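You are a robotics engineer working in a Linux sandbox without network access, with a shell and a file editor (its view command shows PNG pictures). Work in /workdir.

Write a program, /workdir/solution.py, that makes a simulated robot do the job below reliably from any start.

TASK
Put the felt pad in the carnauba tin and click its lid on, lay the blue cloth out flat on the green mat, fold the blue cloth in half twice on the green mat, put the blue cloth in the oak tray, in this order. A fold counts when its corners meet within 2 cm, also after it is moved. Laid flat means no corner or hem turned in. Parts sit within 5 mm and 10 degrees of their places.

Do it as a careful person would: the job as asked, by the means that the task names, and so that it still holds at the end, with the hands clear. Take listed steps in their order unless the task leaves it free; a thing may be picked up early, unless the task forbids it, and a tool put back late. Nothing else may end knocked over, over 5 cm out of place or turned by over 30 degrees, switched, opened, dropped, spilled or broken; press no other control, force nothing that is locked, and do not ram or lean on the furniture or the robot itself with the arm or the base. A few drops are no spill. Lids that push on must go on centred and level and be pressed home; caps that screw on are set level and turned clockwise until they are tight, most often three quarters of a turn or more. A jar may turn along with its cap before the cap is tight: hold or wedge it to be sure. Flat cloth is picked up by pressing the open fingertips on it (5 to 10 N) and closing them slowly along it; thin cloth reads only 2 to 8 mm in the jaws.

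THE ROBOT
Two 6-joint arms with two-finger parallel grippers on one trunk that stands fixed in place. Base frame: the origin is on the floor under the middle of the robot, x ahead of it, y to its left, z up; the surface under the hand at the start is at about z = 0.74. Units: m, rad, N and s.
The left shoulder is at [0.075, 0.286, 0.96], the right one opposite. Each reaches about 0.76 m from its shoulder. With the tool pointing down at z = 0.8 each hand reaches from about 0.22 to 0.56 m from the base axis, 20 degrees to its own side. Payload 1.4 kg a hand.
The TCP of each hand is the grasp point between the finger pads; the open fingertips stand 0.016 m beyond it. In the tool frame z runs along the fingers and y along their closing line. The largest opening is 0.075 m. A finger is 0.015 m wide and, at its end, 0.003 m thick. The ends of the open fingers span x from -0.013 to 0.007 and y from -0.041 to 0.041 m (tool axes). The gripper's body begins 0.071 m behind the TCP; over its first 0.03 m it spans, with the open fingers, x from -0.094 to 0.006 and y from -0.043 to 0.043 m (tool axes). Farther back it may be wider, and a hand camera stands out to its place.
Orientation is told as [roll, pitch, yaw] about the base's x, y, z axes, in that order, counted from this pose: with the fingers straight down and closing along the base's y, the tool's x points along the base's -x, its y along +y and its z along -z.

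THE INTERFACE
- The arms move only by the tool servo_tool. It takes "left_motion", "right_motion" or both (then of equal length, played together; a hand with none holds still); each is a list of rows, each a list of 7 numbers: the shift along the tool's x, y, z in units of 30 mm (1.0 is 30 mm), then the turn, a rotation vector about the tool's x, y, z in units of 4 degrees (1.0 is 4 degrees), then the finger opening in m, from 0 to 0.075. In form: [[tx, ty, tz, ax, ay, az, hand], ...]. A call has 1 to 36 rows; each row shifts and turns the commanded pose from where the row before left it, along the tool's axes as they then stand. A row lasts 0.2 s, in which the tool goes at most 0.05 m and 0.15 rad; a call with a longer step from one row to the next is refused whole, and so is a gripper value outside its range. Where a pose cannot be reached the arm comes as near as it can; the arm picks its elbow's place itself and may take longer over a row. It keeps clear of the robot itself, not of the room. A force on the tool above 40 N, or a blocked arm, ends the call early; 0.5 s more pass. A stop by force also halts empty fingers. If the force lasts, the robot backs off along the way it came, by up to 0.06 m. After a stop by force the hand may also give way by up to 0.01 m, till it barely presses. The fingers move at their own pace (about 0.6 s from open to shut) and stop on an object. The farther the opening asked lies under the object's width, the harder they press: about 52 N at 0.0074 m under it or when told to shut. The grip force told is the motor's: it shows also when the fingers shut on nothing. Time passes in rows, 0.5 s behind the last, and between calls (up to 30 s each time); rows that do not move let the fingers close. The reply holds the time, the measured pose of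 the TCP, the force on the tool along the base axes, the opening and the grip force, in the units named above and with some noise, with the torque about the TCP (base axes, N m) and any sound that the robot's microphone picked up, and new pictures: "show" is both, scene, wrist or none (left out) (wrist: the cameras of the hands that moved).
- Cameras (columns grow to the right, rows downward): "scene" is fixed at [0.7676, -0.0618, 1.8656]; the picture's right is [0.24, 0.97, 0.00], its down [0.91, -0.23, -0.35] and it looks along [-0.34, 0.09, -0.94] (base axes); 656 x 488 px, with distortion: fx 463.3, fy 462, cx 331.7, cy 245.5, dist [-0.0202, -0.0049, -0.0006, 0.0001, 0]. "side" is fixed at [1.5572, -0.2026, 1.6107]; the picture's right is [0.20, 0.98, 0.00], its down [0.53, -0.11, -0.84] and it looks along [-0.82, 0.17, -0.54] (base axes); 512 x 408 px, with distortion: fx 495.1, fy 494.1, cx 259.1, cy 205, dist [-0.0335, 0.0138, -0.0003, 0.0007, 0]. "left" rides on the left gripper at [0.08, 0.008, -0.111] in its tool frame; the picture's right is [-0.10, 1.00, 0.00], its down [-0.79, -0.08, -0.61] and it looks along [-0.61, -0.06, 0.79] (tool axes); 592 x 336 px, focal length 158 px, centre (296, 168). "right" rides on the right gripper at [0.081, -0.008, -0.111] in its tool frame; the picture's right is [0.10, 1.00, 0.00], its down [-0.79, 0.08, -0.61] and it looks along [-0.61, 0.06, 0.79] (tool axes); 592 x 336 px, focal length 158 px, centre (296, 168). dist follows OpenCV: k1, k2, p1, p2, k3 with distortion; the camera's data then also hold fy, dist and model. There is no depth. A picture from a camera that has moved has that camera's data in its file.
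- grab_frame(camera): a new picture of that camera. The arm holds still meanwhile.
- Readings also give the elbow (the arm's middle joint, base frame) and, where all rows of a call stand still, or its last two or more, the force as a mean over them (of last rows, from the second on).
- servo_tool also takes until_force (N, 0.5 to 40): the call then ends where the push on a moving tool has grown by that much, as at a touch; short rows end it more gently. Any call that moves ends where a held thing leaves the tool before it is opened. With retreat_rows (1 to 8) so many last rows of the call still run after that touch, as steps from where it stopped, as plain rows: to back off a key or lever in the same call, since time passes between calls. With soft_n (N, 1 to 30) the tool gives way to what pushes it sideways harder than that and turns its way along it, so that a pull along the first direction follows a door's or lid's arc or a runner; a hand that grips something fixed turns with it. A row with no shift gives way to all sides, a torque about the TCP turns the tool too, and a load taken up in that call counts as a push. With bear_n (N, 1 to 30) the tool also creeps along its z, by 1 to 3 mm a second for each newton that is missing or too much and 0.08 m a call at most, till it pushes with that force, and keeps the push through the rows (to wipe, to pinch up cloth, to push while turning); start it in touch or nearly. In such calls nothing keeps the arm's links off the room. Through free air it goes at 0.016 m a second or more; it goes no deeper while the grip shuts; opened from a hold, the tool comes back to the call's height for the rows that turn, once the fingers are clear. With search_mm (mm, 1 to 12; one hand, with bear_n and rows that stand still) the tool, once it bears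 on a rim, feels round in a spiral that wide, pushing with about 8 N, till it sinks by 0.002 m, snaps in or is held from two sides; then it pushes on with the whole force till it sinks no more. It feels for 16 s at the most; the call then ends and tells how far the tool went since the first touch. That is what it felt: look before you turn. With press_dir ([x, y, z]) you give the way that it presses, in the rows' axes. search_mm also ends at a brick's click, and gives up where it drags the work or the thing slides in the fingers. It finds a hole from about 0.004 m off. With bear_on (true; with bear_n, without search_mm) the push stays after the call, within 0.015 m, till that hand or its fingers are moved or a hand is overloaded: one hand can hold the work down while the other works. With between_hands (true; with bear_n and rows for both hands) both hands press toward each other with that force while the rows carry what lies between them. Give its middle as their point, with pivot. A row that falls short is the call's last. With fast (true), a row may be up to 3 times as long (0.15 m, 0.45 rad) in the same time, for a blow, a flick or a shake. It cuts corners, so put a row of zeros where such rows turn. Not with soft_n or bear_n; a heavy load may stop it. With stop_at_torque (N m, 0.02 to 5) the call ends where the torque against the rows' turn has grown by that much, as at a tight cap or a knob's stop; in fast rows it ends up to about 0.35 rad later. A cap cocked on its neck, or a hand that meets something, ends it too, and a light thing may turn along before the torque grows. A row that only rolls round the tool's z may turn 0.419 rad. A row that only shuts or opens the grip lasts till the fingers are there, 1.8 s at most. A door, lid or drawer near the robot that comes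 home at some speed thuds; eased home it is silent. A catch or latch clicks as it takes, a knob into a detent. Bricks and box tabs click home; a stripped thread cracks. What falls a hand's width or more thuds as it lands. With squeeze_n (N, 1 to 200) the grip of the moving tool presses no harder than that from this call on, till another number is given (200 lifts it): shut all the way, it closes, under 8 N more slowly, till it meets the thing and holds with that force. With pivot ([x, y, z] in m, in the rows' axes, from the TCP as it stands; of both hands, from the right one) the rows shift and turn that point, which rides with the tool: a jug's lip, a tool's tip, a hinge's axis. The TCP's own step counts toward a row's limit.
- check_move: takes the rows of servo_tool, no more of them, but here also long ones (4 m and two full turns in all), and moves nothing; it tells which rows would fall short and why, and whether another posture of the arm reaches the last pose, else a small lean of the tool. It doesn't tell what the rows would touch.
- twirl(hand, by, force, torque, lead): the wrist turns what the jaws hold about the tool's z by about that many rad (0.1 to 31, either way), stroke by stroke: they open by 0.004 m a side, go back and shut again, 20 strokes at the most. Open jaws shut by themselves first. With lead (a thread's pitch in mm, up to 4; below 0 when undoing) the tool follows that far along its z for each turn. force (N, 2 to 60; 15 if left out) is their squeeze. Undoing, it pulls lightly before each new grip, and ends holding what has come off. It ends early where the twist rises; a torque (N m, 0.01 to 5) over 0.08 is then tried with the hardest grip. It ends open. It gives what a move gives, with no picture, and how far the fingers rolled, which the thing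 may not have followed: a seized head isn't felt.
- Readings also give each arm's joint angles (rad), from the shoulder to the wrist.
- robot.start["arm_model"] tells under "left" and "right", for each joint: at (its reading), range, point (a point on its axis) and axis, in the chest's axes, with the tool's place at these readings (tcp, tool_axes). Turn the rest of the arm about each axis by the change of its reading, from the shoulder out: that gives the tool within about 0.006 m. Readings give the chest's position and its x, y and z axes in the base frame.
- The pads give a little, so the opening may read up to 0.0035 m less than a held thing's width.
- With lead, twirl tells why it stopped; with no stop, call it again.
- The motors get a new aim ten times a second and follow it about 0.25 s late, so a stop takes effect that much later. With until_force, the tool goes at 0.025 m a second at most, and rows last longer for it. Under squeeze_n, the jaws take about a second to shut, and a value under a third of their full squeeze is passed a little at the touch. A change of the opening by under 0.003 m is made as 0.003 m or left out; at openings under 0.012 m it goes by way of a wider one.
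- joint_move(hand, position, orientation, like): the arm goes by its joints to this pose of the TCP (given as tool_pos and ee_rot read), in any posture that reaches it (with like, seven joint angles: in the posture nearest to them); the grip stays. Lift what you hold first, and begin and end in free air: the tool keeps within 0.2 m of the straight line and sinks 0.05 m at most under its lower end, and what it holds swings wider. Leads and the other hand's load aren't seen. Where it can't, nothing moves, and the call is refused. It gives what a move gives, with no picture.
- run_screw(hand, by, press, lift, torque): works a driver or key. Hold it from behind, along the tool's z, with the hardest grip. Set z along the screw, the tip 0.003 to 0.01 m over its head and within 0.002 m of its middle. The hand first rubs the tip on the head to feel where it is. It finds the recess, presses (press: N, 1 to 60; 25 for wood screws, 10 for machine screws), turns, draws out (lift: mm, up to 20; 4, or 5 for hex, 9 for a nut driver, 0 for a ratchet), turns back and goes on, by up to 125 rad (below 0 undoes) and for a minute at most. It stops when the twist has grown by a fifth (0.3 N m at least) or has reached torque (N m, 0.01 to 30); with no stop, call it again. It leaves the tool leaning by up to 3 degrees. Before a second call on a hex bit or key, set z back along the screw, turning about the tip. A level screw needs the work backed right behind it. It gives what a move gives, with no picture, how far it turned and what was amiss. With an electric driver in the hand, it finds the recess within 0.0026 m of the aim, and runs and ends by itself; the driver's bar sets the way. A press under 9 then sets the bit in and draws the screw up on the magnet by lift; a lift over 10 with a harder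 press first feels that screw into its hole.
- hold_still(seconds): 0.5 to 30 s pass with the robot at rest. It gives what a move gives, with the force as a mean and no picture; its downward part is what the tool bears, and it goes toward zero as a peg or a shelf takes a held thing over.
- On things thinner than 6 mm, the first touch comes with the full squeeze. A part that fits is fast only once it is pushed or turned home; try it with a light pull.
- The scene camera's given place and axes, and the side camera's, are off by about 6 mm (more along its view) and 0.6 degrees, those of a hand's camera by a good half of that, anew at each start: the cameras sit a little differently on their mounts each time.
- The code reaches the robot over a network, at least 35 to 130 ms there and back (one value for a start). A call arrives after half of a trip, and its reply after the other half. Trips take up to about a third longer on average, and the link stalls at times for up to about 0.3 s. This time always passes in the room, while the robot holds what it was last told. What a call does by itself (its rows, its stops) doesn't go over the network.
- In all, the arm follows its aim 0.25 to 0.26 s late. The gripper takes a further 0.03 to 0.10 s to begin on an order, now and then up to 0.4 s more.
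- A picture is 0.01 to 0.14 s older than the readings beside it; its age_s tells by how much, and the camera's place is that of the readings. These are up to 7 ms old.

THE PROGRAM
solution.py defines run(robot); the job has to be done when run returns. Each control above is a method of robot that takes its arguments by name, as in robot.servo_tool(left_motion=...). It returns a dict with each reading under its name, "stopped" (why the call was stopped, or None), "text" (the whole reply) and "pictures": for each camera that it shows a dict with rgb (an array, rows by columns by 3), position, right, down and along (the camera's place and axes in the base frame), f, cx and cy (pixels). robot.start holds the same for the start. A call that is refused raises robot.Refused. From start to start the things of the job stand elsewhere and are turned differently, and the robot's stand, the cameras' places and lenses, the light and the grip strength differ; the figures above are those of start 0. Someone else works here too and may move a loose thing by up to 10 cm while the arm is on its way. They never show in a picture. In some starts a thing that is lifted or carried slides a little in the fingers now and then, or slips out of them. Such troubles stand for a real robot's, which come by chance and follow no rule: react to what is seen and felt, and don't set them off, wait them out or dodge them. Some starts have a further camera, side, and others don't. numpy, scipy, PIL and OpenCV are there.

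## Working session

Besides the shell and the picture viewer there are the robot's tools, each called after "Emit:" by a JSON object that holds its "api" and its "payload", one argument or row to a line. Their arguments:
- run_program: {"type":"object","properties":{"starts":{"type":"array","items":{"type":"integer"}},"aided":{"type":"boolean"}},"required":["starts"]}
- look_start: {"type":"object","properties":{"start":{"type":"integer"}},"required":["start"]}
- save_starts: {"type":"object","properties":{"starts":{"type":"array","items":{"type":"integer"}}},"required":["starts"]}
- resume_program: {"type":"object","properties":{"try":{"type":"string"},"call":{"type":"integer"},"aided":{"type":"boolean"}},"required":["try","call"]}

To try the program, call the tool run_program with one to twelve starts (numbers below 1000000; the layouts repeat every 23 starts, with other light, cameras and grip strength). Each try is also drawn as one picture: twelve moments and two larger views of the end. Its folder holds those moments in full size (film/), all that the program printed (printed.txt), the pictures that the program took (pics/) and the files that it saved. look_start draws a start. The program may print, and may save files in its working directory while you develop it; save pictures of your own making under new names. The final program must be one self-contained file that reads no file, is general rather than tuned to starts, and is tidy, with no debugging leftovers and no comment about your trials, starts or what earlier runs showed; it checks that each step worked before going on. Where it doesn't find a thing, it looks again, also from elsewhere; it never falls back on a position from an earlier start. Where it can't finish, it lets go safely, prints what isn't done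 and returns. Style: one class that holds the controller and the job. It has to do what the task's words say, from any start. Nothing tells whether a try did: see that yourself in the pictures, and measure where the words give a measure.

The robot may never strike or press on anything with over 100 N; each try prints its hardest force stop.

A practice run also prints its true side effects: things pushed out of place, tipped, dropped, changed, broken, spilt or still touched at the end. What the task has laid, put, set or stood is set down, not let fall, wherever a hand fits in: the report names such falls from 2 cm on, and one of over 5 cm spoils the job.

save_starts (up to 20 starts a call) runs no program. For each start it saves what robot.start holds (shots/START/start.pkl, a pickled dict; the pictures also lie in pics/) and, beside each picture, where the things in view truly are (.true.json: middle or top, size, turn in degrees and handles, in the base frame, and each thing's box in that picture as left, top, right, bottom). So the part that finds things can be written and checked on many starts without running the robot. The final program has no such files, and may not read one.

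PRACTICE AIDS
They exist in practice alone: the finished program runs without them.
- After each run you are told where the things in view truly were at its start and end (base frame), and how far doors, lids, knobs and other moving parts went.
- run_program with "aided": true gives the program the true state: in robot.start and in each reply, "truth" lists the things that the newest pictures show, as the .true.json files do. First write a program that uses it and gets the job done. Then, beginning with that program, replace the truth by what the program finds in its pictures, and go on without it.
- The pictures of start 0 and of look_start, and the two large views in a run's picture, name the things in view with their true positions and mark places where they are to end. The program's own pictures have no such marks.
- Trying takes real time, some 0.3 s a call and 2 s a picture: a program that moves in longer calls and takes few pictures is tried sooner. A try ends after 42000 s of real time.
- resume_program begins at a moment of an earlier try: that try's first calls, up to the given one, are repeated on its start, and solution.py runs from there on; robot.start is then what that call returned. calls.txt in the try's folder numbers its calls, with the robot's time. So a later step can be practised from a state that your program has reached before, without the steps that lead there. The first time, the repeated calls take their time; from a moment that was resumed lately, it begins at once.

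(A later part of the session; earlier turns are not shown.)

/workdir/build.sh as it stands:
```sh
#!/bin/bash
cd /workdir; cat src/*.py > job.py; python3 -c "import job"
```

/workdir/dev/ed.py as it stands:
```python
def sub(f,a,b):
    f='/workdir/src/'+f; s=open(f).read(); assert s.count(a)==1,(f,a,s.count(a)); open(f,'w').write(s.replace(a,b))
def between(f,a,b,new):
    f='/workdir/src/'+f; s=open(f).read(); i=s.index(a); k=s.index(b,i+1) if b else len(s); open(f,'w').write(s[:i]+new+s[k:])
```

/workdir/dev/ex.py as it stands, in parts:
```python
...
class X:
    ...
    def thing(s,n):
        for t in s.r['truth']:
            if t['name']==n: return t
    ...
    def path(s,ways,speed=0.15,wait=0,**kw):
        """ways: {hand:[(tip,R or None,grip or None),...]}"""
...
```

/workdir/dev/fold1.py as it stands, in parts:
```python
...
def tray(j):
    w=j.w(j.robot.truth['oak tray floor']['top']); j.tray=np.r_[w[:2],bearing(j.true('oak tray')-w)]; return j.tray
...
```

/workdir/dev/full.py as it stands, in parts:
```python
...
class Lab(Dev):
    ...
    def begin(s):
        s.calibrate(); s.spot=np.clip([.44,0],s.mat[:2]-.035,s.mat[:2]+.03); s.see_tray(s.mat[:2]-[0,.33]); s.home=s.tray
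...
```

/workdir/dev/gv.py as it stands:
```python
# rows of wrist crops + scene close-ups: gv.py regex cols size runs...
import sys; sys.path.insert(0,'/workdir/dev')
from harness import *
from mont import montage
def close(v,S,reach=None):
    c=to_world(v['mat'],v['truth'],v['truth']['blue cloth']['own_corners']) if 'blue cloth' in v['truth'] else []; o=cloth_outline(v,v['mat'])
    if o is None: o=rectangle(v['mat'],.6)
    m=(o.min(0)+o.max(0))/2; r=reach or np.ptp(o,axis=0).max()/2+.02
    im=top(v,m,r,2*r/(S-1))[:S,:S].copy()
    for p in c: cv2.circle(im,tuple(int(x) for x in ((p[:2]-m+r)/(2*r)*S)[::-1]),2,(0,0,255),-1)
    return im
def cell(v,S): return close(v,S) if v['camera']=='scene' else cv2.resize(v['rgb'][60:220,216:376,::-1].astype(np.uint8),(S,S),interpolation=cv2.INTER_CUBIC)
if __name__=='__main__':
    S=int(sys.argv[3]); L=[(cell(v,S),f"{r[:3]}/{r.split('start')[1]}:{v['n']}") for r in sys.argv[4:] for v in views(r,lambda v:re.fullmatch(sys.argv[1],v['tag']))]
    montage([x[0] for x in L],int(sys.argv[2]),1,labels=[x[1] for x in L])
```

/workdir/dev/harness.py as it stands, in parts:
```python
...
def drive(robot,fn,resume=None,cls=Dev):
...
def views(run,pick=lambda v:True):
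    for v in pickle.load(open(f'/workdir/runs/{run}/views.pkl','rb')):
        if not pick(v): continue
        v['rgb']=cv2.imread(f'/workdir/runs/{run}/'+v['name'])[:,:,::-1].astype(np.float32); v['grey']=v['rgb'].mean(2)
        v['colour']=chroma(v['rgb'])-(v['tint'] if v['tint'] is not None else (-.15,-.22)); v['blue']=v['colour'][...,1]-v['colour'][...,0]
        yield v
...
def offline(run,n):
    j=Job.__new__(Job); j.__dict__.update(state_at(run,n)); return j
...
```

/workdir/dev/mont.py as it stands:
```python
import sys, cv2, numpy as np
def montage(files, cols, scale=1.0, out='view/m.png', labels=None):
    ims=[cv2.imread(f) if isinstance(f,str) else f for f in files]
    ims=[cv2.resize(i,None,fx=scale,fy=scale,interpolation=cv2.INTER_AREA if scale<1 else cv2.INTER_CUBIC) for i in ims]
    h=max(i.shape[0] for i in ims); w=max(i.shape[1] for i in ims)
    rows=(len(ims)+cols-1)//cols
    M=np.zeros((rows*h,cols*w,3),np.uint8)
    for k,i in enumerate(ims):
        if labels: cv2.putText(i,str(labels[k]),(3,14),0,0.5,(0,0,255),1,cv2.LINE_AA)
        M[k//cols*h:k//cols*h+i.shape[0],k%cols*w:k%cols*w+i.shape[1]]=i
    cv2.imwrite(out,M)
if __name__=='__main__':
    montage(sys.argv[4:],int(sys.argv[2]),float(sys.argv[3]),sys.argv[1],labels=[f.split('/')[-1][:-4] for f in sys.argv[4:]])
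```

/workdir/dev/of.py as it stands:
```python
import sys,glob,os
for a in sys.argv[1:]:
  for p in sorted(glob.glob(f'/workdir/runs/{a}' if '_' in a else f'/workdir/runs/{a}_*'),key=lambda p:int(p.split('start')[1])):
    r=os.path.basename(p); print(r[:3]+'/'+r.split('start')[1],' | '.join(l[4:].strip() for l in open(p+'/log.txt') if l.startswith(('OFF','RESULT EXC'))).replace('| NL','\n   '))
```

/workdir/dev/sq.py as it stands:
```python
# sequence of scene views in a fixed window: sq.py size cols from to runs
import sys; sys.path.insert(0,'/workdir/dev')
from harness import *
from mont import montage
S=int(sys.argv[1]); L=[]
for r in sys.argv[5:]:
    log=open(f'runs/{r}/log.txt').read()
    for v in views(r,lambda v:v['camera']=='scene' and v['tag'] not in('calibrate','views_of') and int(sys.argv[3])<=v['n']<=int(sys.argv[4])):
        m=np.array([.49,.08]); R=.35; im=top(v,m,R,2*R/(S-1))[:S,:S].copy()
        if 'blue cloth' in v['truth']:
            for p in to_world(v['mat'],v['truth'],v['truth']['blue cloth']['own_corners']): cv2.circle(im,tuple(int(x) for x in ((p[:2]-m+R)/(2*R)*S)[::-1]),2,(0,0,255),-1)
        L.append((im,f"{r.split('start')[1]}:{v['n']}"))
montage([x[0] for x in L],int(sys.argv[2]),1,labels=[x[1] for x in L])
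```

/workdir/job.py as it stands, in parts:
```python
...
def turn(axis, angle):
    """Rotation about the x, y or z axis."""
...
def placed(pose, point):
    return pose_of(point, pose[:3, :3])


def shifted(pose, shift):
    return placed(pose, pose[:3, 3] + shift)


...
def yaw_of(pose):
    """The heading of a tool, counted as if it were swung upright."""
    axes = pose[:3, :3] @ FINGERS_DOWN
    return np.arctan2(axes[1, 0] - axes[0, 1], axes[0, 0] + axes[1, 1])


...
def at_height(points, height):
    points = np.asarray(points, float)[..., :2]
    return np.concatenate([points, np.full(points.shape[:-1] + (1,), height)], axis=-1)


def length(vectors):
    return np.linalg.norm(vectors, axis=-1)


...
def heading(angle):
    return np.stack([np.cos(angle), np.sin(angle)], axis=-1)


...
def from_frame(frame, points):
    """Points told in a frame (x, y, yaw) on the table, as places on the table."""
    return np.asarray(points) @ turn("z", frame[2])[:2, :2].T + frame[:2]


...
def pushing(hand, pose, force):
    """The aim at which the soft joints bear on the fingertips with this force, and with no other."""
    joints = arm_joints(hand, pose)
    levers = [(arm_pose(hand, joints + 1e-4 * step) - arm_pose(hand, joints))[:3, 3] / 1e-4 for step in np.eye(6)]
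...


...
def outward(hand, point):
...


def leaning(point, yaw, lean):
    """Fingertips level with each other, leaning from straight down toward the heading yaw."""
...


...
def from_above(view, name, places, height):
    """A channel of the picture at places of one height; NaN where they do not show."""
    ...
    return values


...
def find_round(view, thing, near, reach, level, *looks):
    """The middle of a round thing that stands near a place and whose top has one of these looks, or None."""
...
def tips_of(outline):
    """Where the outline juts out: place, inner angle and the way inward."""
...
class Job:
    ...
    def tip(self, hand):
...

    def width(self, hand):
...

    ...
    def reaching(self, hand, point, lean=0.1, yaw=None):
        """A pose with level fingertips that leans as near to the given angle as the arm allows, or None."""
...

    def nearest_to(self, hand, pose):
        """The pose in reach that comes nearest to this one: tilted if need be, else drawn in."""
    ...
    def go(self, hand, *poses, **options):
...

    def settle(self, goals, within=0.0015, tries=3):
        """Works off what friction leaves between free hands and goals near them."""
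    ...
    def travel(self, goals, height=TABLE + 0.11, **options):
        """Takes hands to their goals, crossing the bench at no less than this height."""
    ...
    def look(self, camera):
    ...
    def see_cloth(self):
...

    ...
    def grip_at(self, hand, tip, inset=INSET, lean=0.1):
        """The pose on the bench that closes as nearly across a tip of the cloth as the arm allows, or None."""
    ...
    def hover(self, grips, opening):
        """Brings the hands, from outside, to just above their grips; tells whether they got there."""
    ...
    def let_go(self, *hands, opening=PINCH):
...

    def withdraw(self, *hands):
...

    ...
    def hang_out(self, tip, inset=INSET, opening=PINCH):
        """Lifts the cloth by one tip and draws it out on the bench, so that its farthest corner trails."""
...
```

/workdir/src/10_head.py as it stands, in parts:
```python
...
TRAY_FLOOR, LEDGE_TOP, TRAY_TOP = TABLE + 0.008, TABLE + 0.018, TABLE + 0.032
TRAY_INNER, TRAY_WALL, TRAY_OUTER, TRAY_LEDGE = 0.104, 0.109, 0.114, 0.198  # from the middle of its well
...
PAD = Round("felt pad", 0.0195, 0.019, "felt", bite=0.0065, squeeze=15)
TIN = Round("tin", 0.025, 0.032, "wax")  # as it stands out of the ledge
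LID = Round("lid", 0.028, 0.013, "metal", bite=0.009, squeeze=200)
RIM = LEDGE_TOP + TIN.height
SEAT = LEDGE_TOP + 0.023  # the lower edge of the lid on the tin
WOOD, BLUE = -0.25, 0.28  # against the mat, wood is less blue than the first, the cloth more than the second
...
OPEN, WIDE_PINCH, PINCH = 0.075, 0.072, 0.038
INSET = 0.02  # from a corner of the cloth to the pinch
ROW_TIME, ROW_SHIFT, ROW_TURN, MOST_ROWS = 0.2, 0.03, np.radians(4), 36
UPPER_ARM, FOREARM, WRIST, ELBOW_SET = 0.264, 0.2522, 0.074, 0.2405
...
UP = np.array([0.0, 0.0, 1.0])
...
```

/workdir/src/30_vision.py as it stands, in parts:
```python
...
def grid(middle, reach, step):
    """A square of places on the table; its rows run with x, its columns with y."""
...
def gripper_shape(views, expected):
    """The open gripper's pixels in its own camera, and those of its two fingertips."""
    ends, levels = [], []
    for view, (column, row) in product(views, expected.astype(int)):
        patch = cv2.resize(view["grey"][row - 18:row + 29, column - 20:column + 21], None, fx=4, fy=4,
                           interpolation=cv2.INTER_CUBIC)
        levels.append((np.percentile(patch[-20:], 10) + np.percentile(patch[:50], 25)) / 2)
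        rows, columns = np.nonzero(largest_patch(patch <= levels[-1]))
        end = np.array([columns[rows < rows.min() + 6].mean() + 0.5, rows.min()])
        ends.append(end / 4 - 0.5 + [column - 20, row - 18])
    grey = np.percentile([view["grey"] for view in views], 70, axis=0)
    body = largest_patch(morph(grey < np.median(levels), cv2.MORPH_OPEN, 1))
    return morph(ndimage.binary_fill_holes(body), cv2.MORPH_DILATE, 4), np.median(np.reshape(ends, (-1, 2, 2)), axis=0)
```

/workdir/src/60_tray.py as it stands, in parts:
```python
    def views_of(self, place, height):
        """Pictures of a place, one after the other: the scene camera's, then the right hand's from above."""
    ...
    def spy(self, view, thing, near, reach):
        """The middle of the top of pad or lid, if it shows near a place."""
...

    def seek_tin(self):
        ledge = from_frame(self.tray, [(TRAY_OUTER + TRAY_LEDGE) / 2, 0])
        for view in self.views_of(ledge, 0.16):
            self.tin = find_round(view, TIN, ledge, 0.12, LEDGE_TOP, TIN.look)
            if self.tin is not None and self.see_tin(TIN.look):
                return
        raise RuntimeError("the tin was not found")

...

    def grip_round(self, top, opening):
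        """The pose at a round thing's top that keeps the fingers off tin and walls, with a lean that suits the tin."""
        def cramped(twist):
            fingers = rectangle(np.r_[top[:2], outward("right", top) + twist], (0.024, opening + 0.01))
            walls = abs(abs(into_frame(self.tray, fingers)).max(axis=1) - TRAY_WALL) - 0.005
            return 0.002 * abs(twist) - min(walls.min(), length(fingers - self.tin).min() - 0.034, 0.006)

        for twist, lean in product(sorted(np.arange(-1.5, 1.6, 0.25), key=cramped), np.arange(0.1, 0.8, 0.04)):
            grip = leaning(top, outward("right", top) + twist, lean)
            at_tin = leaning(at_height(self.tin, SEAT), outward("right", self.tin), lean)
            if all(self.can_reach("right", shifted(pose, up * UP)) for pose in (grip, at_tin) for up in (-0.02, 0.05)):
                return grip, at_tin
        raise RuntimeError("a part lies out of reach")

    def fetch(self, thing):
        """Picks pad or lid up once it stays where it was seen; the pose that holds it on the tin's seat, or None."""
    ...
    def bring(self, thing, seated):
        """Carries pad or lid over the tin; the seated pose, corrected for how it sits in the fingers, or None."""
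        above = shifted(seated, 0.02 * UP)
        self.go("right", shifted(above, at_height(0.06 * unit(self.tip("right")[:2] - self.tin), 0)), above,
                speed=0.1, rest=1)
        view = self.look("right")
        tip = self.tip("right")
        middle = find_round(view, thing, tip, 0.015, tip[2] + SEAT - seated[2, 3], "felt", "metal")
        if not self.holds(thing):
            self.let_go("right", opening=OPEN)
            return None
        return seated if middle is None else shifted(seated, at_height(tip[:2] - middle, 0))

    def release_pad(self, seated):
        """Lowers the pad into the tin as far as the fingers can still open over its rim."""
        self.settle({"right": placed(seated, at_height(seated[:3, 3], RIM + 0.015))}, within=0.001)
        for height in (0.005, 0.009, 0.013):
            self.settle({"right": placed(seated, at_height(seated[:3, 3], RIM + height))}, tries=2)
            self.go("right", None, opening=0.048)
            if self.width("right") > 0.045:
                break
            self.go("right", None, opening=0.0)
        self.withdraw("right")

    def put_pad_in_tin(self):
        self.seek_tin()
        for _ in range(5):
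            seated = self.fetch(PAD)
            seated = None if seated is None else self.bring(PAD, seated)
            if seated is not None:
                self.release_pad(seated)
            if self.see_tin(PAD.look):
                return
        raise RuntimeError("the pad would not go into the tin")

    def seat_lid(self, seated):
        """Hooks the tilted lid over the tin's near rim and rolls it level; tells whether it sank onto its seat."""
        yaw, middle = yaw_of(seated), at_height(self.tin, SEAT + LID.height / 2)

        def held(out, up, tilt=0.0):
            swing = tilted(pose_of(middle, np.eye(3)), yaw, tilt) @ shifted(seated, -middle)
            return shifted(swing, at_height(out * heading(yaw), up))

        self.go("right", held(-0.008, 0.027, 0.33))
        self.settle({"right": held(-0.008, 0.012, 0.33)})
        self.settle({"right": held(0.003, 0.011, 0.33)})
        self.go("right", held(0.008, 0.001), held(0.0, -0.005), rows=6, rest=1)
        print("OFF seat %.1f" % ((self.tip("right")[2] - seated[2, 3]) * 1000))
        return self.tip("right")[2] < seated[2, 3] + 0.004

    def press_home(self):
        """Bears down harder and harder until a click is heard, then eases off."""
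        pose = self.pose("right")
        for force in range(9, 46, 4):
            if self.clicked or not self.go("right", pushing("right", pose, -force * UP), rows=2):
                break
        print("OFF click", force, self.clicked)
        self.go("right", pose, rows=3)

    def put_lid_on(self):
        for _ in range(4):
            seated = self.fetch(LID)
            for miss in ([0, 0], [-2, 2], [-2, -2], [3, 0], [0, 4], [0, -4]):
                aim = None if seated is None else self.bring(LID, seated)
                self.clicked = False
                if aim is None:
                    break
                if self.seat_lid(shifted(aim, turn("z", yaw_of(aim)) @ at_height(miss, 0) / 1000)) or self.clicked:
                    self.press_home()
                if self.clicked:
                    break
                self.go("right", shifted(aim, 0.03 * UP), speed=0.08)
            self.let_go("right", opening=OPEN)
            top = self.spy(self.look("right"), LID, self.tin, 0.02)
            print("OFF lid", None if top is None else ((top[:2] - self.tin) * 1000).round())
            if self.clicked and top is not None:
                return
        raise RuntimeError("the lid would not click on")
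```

```bash
cd /workdir; cat > dev/pe.py <<'E'
import sys,glob; sys.path.insert(0,'/workdir/dev')
from full import *
for r in sorted(glob.glob('runs/06[56]_*')):
    r=r[5:]; V=list(views(r,lambda v:v['tag'] in('bring','see_tin'))); v=V[[x['tag'] for x in V].index('bring')+1]; j=offline(r,v['n'])
    m=find_round(v,PAD,j.tin,.008,RIM-.0225,'felt')
    ring=j.tin+np.array([.029,.033])[:,None,None]*heading(np.arange(0,6.28,.1)); g=from_above(v,'grey',ring,RIM); g0=np.nanmedian(from_above(v,'grey',grid(j.tin,.01,.002),RIM))
    b=from_above(v,'blue',j.tin+np.array([.008,.016])[:,None,None]*heading(np.arange(0,6.28,.1)),RIM)
    print(r[1:3]+r[8:],None if m is None else S(m-j.tin),'%.2f'%np.mean(g<1.3*g0),'%.2f'%np.mean(b<-.38),end=' | ')
E
python3 dev/pe.py; python3 dev/sq.py 170 10 0 999 066_start4 066_start7 066_start16 066_start12
```

```text
65t1 [0,1] 0.36 0.00 | 65t11 [-1,1] 0.21 0.00 | 65t12 [1,0] 0.41 0.00 | 65t14 [2,0] 0.29 0.00 | 65t16 [2,0] 0.44 0.00 | 65t17 [1,-1] 0.52 0.00 | 65t2 [0,0] 0.37 0.00 | 65t21 [2,2] 0.31 0.00 | 65t3 [2,1] 0.26 0.00 | 65t6 [-1,2] 0.43 0.00 | 65t8 [3,0] 0.37 0.00 | 65t9 [-1,1] 0.19 0.00 | 66t0 [1,-1] 0.37 0.00 | 66t1 None 0.27 0.00 | 66t11 [-1,0] 0.22 0.00 | 66t12 [1,1] 0.45 0.00 | 66t16 [1,0] 0.41 0.00 | 66t2 [0,1] 0.37 0.00 | 66t21 [2,2] 0.31 0.00 | 66t4 None 0.02 0.67 | 66t6 [1,3] 0.40 0.00 | 66t7 [0,-2] 0.07 0.00 | 
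```

View /workdir/view/m.png

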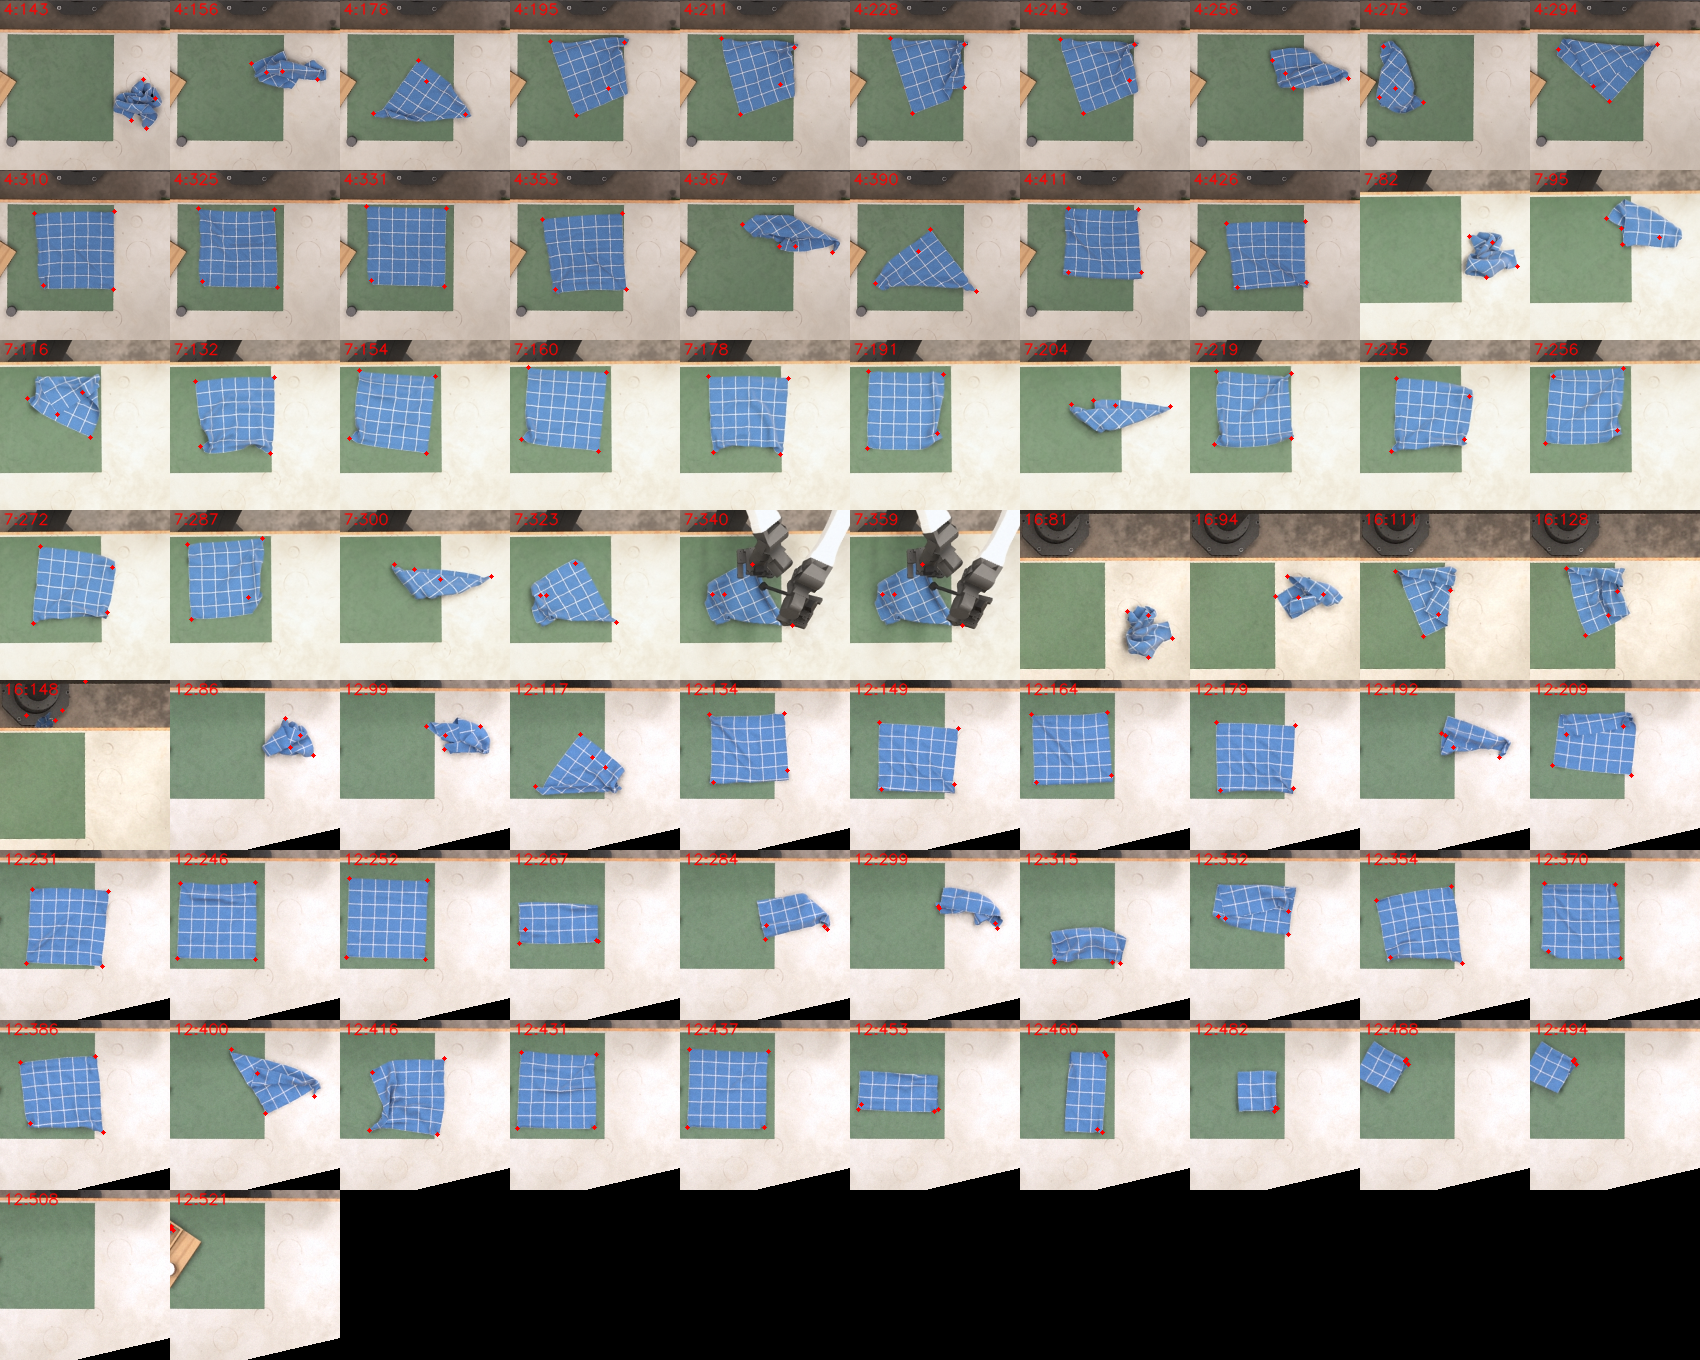

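```bash
cd /workdir; grep -A11 "^#331 " runs/066_start7/log.txt | cut -c1-330; echo; grep -A11 "^#136 " runs/066_start16/log.txt | cut -c1-330
```

```text
#331 t662+1.4 sweep l[0.589 0.144 0.752] F[-1  1  0] w2.3 g60 r[ 0.364 -0.003  0.757] F[ 1  1 -1] w2.3 g48 
#332 t663+1.5 sweep l[0.6   0.138 0.822] F[ 1 -1  0] w2.3 g60 r[ 0.378 -0.005  0.815] F[0 0 1] w2.3 g48  right hand out of reach, approached as far as the arm can: row 4 (row 4: the arm would meet the other arm; short by 0.011 m and 0.0 rad)
#333 t664+0.9 aim_here l[0.6   0.139 0.822] F[ 2 -2  1] w2.3 g60 
#334 t665+0.8 aim_here r[ 0.378 -0.005  0.815] F[ 1  0 -1] w2.3 g48 
#335 t666+1.4 sweep l[0.603 0.138 0.838] F[ 2 -2  0] w2.3 g60 r[ 0.391 -0.01   0.829] F[-2 -1  0] w2.3 g48  right hand out of reach, approached as far as the arm can: row 3 (row 3: the arm would meet the other arm; short by 0.016 m and 0.07 rad)
#336 t667+0.9 aim_here r[ 0.392 -0.009  0.829] F[ 0 -1  0] w2.3 g48 
#337 t668+1.2 sweep l[0.603 0.137 0.84 ] F[0 0 0] w38.2 g0 r[ 0.391 -0.009  0.828] F[1 0 0] w38.2 g0 
#338 t669+0.8 sweep l[0.6   0.134 0.852] F[-2  1 -1] w38.2 g0 r[ 0.39 -0.01  0.83] F[1 1 0] w38.2 g0  right hand out of reach, approached as far as the arm can: row 1 (row 1: the arm would meet the other arm; short by 0.013 m and 0.0 rad)
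#339 t671+1.5 park l[0.601 0.134 0.853] F[ 1 -1  0] w74.9 g0 r[ 0.391 -0.01   0.837] F[0 1 0] w74.9 g0  right hand out of reach, approached as far as the arm can: row 1 (row 1: the arm would meet the other arm; short by 0.014 m and 0.0 rad)
#353 t674+3.5 hover l[0.601 0.134 0.853] F[1 0 0] w37.8 g0  left hand out of reach, approached as far as the arm can: row 2 (row 2: the arm would meet the other arm; short by 0.021 m and 0.07 rad)
#354 t676+1.4 hover l[0.6   0.134 0.853] F[ 0 -1  1] w48.0 g0  left hand out of reach, approached as far as the arm can: row 2 (row 2: the arm would meet the other arm; short by 0.022 m and 0.07 rad)
#355 t677+1.4 hover l[0.6   0.134 0.853] F[ 0  0 -1] w62.0 g0  left hand out of reach, approached as far as the arm can: row 2 (row 2: the arm would meet the other arm; short by 0.023 m and 0.07 rad)

#136 t233+1.8 sweep l[0.56  0.115 0.754] F[ 1  0 -1] w1.6 g58 r[ 0.635 -0.03   0.753] F[1 1 0] w1.9 g58 
#137 t237+3.9 sweep l[0.356 0.07  1.072] F[2 0 2] w1.6 g58 r[ 0.39  -0.053  1.071] F[1 1 1] w1.9 g58  right hand out of reach, approached as far as the arm can: row 16 (row 16: the arm would meet the other arm; short by 0.021 m and 0.087 rad)
#138 t238+0.7 aim_here l[0.355 0.07  1.071] F[ 0  1 -1] w1.6 g58 
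#139 t238+0.8 aim_here r[ 0.389 -0.053  1.069] F[ 0  1 -1] w1.9 g58 
#140 t240+1.3 sweep l[0.344 0.068 1.071] F[-2  2 -2] w1.6 g58 r[ 0.38  -0.053  1.068] F[1 1 1] w1.9 g58  right hand out of reach, approached as far as the arm can: row 3 (row 3: the arm would meet the other arm; short by 0.013 m and 0.07 rad)
#141 t240+0.7 aim_here l[0.343 0.069 1.071] F[0 0 1] w1.6 g59 
#142 t241+0.8 aim_here r[ 0.38  -0.054  1.067] F[1 0 0] w1.9 g58 
#143 t242+1.0 sweep l[0.343 0.069 1.071] F[-1  0  0] w38.4 g0 r[ 0.38  -0.054  1.067] F[ 0 -1 -1] w37.8 g0 
#144 t243+0.7 sweep l[0.345 0.068 1.074] F[-2  0 -1] w38.4 g0 r[ 0.38  -0.043  1.081] F[1 0 1] w37.8 g0  left hand out of reach, approached as far as the arm can: row 1 (row 1: the arm would meet the other arm; short by 0.013 m and 0.035 rad)
#145 t244+0.8 aim_here l[0.345 0.068 1.074] F[0 0 0] w38.4 g0 
#146 t244+0.8 aim_here r[ 0.38  -0.044  1.081] F[0 0 0] w37.8 g0 
#147 t250+6.1 park l[0.179 0.548 0.98 ] F[ 0  0 -1] w74.9 g0 r[ 0.179 -0.55   0.979] F[-1  1  0] w74.9 g0 
```

```bash
cd /workdir/dev; python3 - <<'E'
from ed import *
sub('30_vision.py','grey < np.median(levels)','grey < np.percentile(levels, 70)')
sub('60_tray.py','find_round(view, thing, tip, 0.015,','find_round(view, thing, tip, thing.radius / 2,')
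between('60_tray.py','    def release_pad','    def seat_lid','''    def release_pad(self, seated):
        """Feels for the tin's mouth with the pad, and lets go as low as the fingers can still open over the rim."""
        for miss in FEELING:
            at_rim = placed(seated, at_height(from_frame(np.r_[seated[:2, 3], yaw_of(seated)], 1.5 * miss), RIM))
            self.settle({"right": shifted(at_rim, 0.016 * UP)}, within=0.001)
            self.settle({"right": shifted(at_rim, 0.005 * UP)}, tries=2)
            if self.tip("right")[2] < RIM + 0.009:
                break
        for height in (0.009, 0.013, 0.017):
            self.go("right", None, opening=0.048)
            if self.width("right") > 0.045:
                break
            self.go("right", None, opening=0.0)
            self.settle({"right": shifted(at_rim, height * UP)}, tries=2)
        self.withdraw("right")

    def pad_is_seated(self):
        return any(find_round(view, PAD, self.tin, 0.008, WAX, PAD.look) is not None for view in self.views_of_tin())

    def stroke_rim(self, angle):
        """Passes the shut fingers over the tin from one side, so that a pad that caught on its rim tips in."""
        over = self.nearest_to("right", leaning(at_height(self.tin, RIM + 0.007), outward("right", self.tin), 0.1))
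        beside = shifted(over, at_height(0.055 * heading(yaw_of(over) + angle), 0))
        self.travel({"right": beside}, opening=0.0)
        self.go("right", over, speed=0.04)

    def put_pad_in_tin(self):
        self.seek_tin()
        for _ in range(6):
            seated = self.fetch(PAD)
            seated = None if seated is None else self.bring(PAD, seated)
            if seated is not None:
                self.release_pad(seated)
            for angle in np.pi * np.array([0, 1, 0.5, -0.5, 0]):
                if self.pad_is_seated():
                    return
                if seated is not None:
                    self.stroke_rim(angle)
        raise RuntimeError("the pad would not go into the tin")

''')
between('60_tray.py','    def seek_tin','    def grip_round','''    def views_of_tin(self):
        for height in (0.035, 0.06):
            above = self.reaching("right", at_height(self.tin, RIM + height), 0.2)
            if above is None:
                raise RuntimeError("the tin is out of reach")
            self.travel({"right": above}, height=above[2, 3], opening=OPEN, rest=1)
            yield self.look("right")

    def seek_tin(self):
        """Finds the open tin on the tray's ledge, and measures its place from close by."""
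        ledge = from_frame(self.tray, [(TRAY_OUTER + TRAY_LEDGE) / 2, 0])
        for view in self.views_of(ledge, 0.16):
            self.tin = find_round(view, TIN, ledge, 0.12, LEDGE_TOP, TIN.look)
            for close in () if self.tin is None else self.views_of_tin():
                place = find_round(close, TIN, self.tin, 0.03, LEDGE_TOP, TIN.look)
                if place is not None:
                    self.tin = place
                    return
        raise RuntimeError("the tin was not found")

''')
sub('60_tray.py','''        print("OFF seat %.1f" % ((self.tip("right")[2] - seated[2, 3]) * 1000))\n''','')
sub('60_tray.py','''        print("OFF click", force, self.clicked)\n''','')
between('60_tray.py','    def put_lid_on',None,'''    def put_lid_on(self):
        for _ in range(5):
            seated, self.clicked = self.fetch(LID), False
            for miss in FEELING:
                aim = None if seated is None else self.bring(LID, seated)
                if aim is None:
                    break
                if self.seat_lid(shifted(aim, turn("z", yaw_of(aim)) @ at_height(miss, 0))) or self.clicked:
                    self.press_home()
                if self.clicked:
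                    break
                self.go("right", shifted(aim, 0.03 * UP), speed=0.08)
            else:
                in_well = shifted(seated, at_height(self.tray[:2] - self.tin, TRAY_FLOOR - SEAT))
                self.travel({"right": self.nearest_to("right", in_well)}, height=RIM + 0.03, speed=0.1)
            self.let_go("right", opening=OPEN)
            if self.clicked and any(self.spy(view, LID, self.tin, 0.02) is not None for view in self.views_of_tin()):
                return
        raise RuntimeError("the lid would not click on")

''')
sub('10_head.py','SEAT = LEDGE_TOP','WAX = LEDGE_TOP + 0.0095  # what the pad lies on in the tin\nSEAT = LEDGE_TOP')
sub('10_head.py','ROW_TIME, ROW','FEELING = np.array([[0, 0], [-2, 2], [-2, -2], [3, 0], [0, 4], [0, -4]]) / 1000  # steps aside where a part jams\nROW_TIME, ROW')
E
cd ..; ./build.sh; cat > solution.py <<'E'
import sys; sys.path.insert(0,'/workdir/dev')
from full import *
def exp(j):
    j.begin(); o=j.see_cloth(); tips=[t for t in tips_of(o) if j.grip_at('left',t) is not None]
    j.hang_out(max(tips,key=lambda t:length(t.place-o.mean(0))))
    for op,sq in ((.003,200),(.002,200),(.001,200),(.0004,200),(0,6),(0,15),(0,200)):
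        o=j.see_cloth(); tip=min(tips_of(o),key=lambda t:t.place[1]); g=j.grip_at('left',tip); j.hover({'left':g},PINCH)
        j.go('left',g,pushing('left',g,-4*UP),rows=2); j.go('left',None,opening=op,rows=6,squeeze_n=sq); R=lambda:'%.1f/%.0f'%(j.width('left')*1000,j.reading['left_grasp_force']); a=R()
        j.go('left',g,shifted(g,.06*UP),rows=2,rest=3); j.look('left','up'); print('OFF',op,sq,a,R()); j.go('left',shifted(g,.005*UP)); j.let_go('left'); j.look('left','free')
def run(robot): drive(robot,exp,cls=Lab)
E
```

```text
(no output)
```

Emit:
{"api": "run_program", "payload": {
  "starts": [0,7,11],
  "aided": true
}}

```text
start 0: the program ran to its end; ended at 145 s after 78 calls; force stops 0; side effects: none; picture: runs/067_start0/film.png
truly, at the start (base frame, m): felt pad middle [0.379, -0.412, 0.757], turned 95.0 degrees; carnauba tin lid middle [0.506, -0.334, 0.765], turned 5.0 degrees; blue cloth middle [0.497, 0.381, 0.759], its own corners [[0.464, 0.439, 0.741], [0.408, 0.352, 0.753], [0.602, 0.358, 0.741], [0.563, 0.501, 0.741]], 25% lying open; green mat top [0.47, 0.02, 0.74], turned -90.0 degrees; oak tray top [0.355, -0.394, 0.748], turned 95.0 degrees; oak tray middle [0.397, -0.39, 0.756], turned 95.0 degrees; carnauba wax tin middle [0.515, -0.429, 0.769], turned 95.0 degrees
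truly, at the end (base frame, m): felt pad middle [0.379, -0.412, 0.757], turned 95.0 degrees; carnauba tin lid middle [0.506, -0.334, 0.765], turned 5.0 degrees; blue cloth middle [0.365, 0.212, 0.748], its own corners [[0.515, 0.137, 0.743], [0.255, 0.058, 0.743], [0.439, 0.149, 0.741], [0.421, 0.419, 0.742]], 50% lying open; green mat top [0.47, 0.02, 0.74], turned -90.0 degrees; oak tray top [0.355, -0.394, 0.748], turned 95.0 degrees; oak tray middle [0.397, -0.39, 0.756], turned 95.0 degrees; carnauba wax tin middle [0.515, -0.429, 0.769], turned 95.0 degrees
EXC TypeError("'NoneType' object is not subscriptable") real 245 cpu 3

start 7: the program ran to its end; ended at 227 s after 126 calls; force stops 0; side effects: none; picture: runs/067_start7/film.png
truly, at the start (base frame, m): felt pad middle [0.443, -0.473, 0.757], turned 91.0 degrees; carnauba tin lid middle [0.576, -0.406, 0.765], turned 1.0 degrees; blue cloth middle [0.496, 0.241, 0.758], its own corners [[0.444, 0.27, 0.741], [0.416, 0.173, 0.75], [0.589, 0.243, 0.743], [0.544, 0.37, 0.741]], 26% lying open; green mat top [0.47, -0.08, 0.74], turned -90.0 degrees; oak tray top [0.421, -0.454, 0.748], turned 91.0 degrees; oak tray middle [0.463, -0.453, 0.756], turned 91.0 degrees; carnauba wax tin middle [0.578, -0.501, 0.769], turned 91.0 degrees
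truly, at the end (base frame, m): felt pad middle [0.443, -0.473, 0.757], turned 91.0 degrees; carnauba tin lid middle [0.576, -0.406, 0.765], turned 1.0 degrees; blue cloth middle [0.377, 0.158, 0.75], its own corners [[0.367, -0.043, 0.744], [0.474, 0.091, 0.744], [0.414, 0.234, 0.743], [0.365, 0.078, 0.746]], 35% lying open; green mat top [0.47, -0.08, 0.74], turned -90.0 degrees; oak tray top [0.421, -0.454, 0.748], turned 91.0 degrees; oak tray middle [0.463, -0.453, 0.756], turned 91.0 degrees
 real 355 cpu 3

start 11: the program ran to its end; ended at 218 s after 127 calls; force stops 0; side effects: none; picture: runs/067_start11/film.png
truly, at the start (base frame, m): felt pad middle [0.442, -0.253, 0.757], turned 67.0 degrees; carnauba tin lid middle [0.59, -0.246, 0.765], turned -23.0 degrees; blue cloth middle [0.518, 0.39, 0.757], its own corners [[0.458, 0.41, 0.741], [0.441, 0.318, 0.75], [0.608, 0.396, 0.741], [0.552, 0.52, 0.745]], 24% lying open; green mat top [0.47, 0.02, 0.74], turned -90.0 degrees; oak tray top [0.429, -0.226, 0.748], turned 67.0 degrees; oak tray middle [0.468, -0.242, 0.756], turned 67.0 degrees; carnauba wax tin middle [0.553, -0.333, 0.769], turned 67.0 degrees
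truly, at the end (base frame, m): felt pad middle [0.442, -0.253, 0.757], turned 67.0 degrees; carnauba tin lid middle [0.59, -0.246, 0.765], turned -23.0 degrees; blue cloth middle [0.372, 0.22, 0.75], its own corners [[0.351, 0.098, 0.749], [0.365, 0.131, 0.748], [0.458, 0.175, 0.746], [0.397, 0.392, 0.769]], 35% lying open; green mat top [0.47, 0.02, 0.74], turned -90.0 degrees; oak tray top [0.429, -0.226, 0.748], turned 67.0 degrees; oak tray middle [0.468, -0.242, 0.756], turned 67.0 degrees
 real 494 cpu 3
```

```bash
cd /workdir; python3 dev/of.py 067; python3 dev/gv.py 'up|free' 14 128 067_start0 067_start7 067_start11; python3 dev/gv.py 'free' 7 250 067_start0 067_start7 067_start11
```

```text
067/0 0.003 200 3.3/11 3.3/11 | 0.002 200 3.2/20 3.2/20 | 0.001 200 7.8/14 7.6/14 | LT EXC TypeError("'NoneType' object is not subscriptable")
067/7 0.003 200 3.5/1 3.5/1 | 0.002 200 2.3/30 2.3/29 | 0.001 200 2.3/59 2.3/60 | 0.0004 200 2.7/60 2.7/60 | 0 6 3.5/9 3.5/9 | 0 15 3.1/18 3.1/18 | 0 200 2.7/60 2.7/60
067/11 0.003 200 3.0/4 2.9/3 | 0.002 200 3.2/10 3.2/10 | 0.001 200 6.5/7 3.4/56 | 0.0004 200 6.5/18 6.3/18 | 0 6 3.2/10 3.2/9 | 0 15 6.7/0 3.0/18 | 0 200 1.7/55 1.5/55
```

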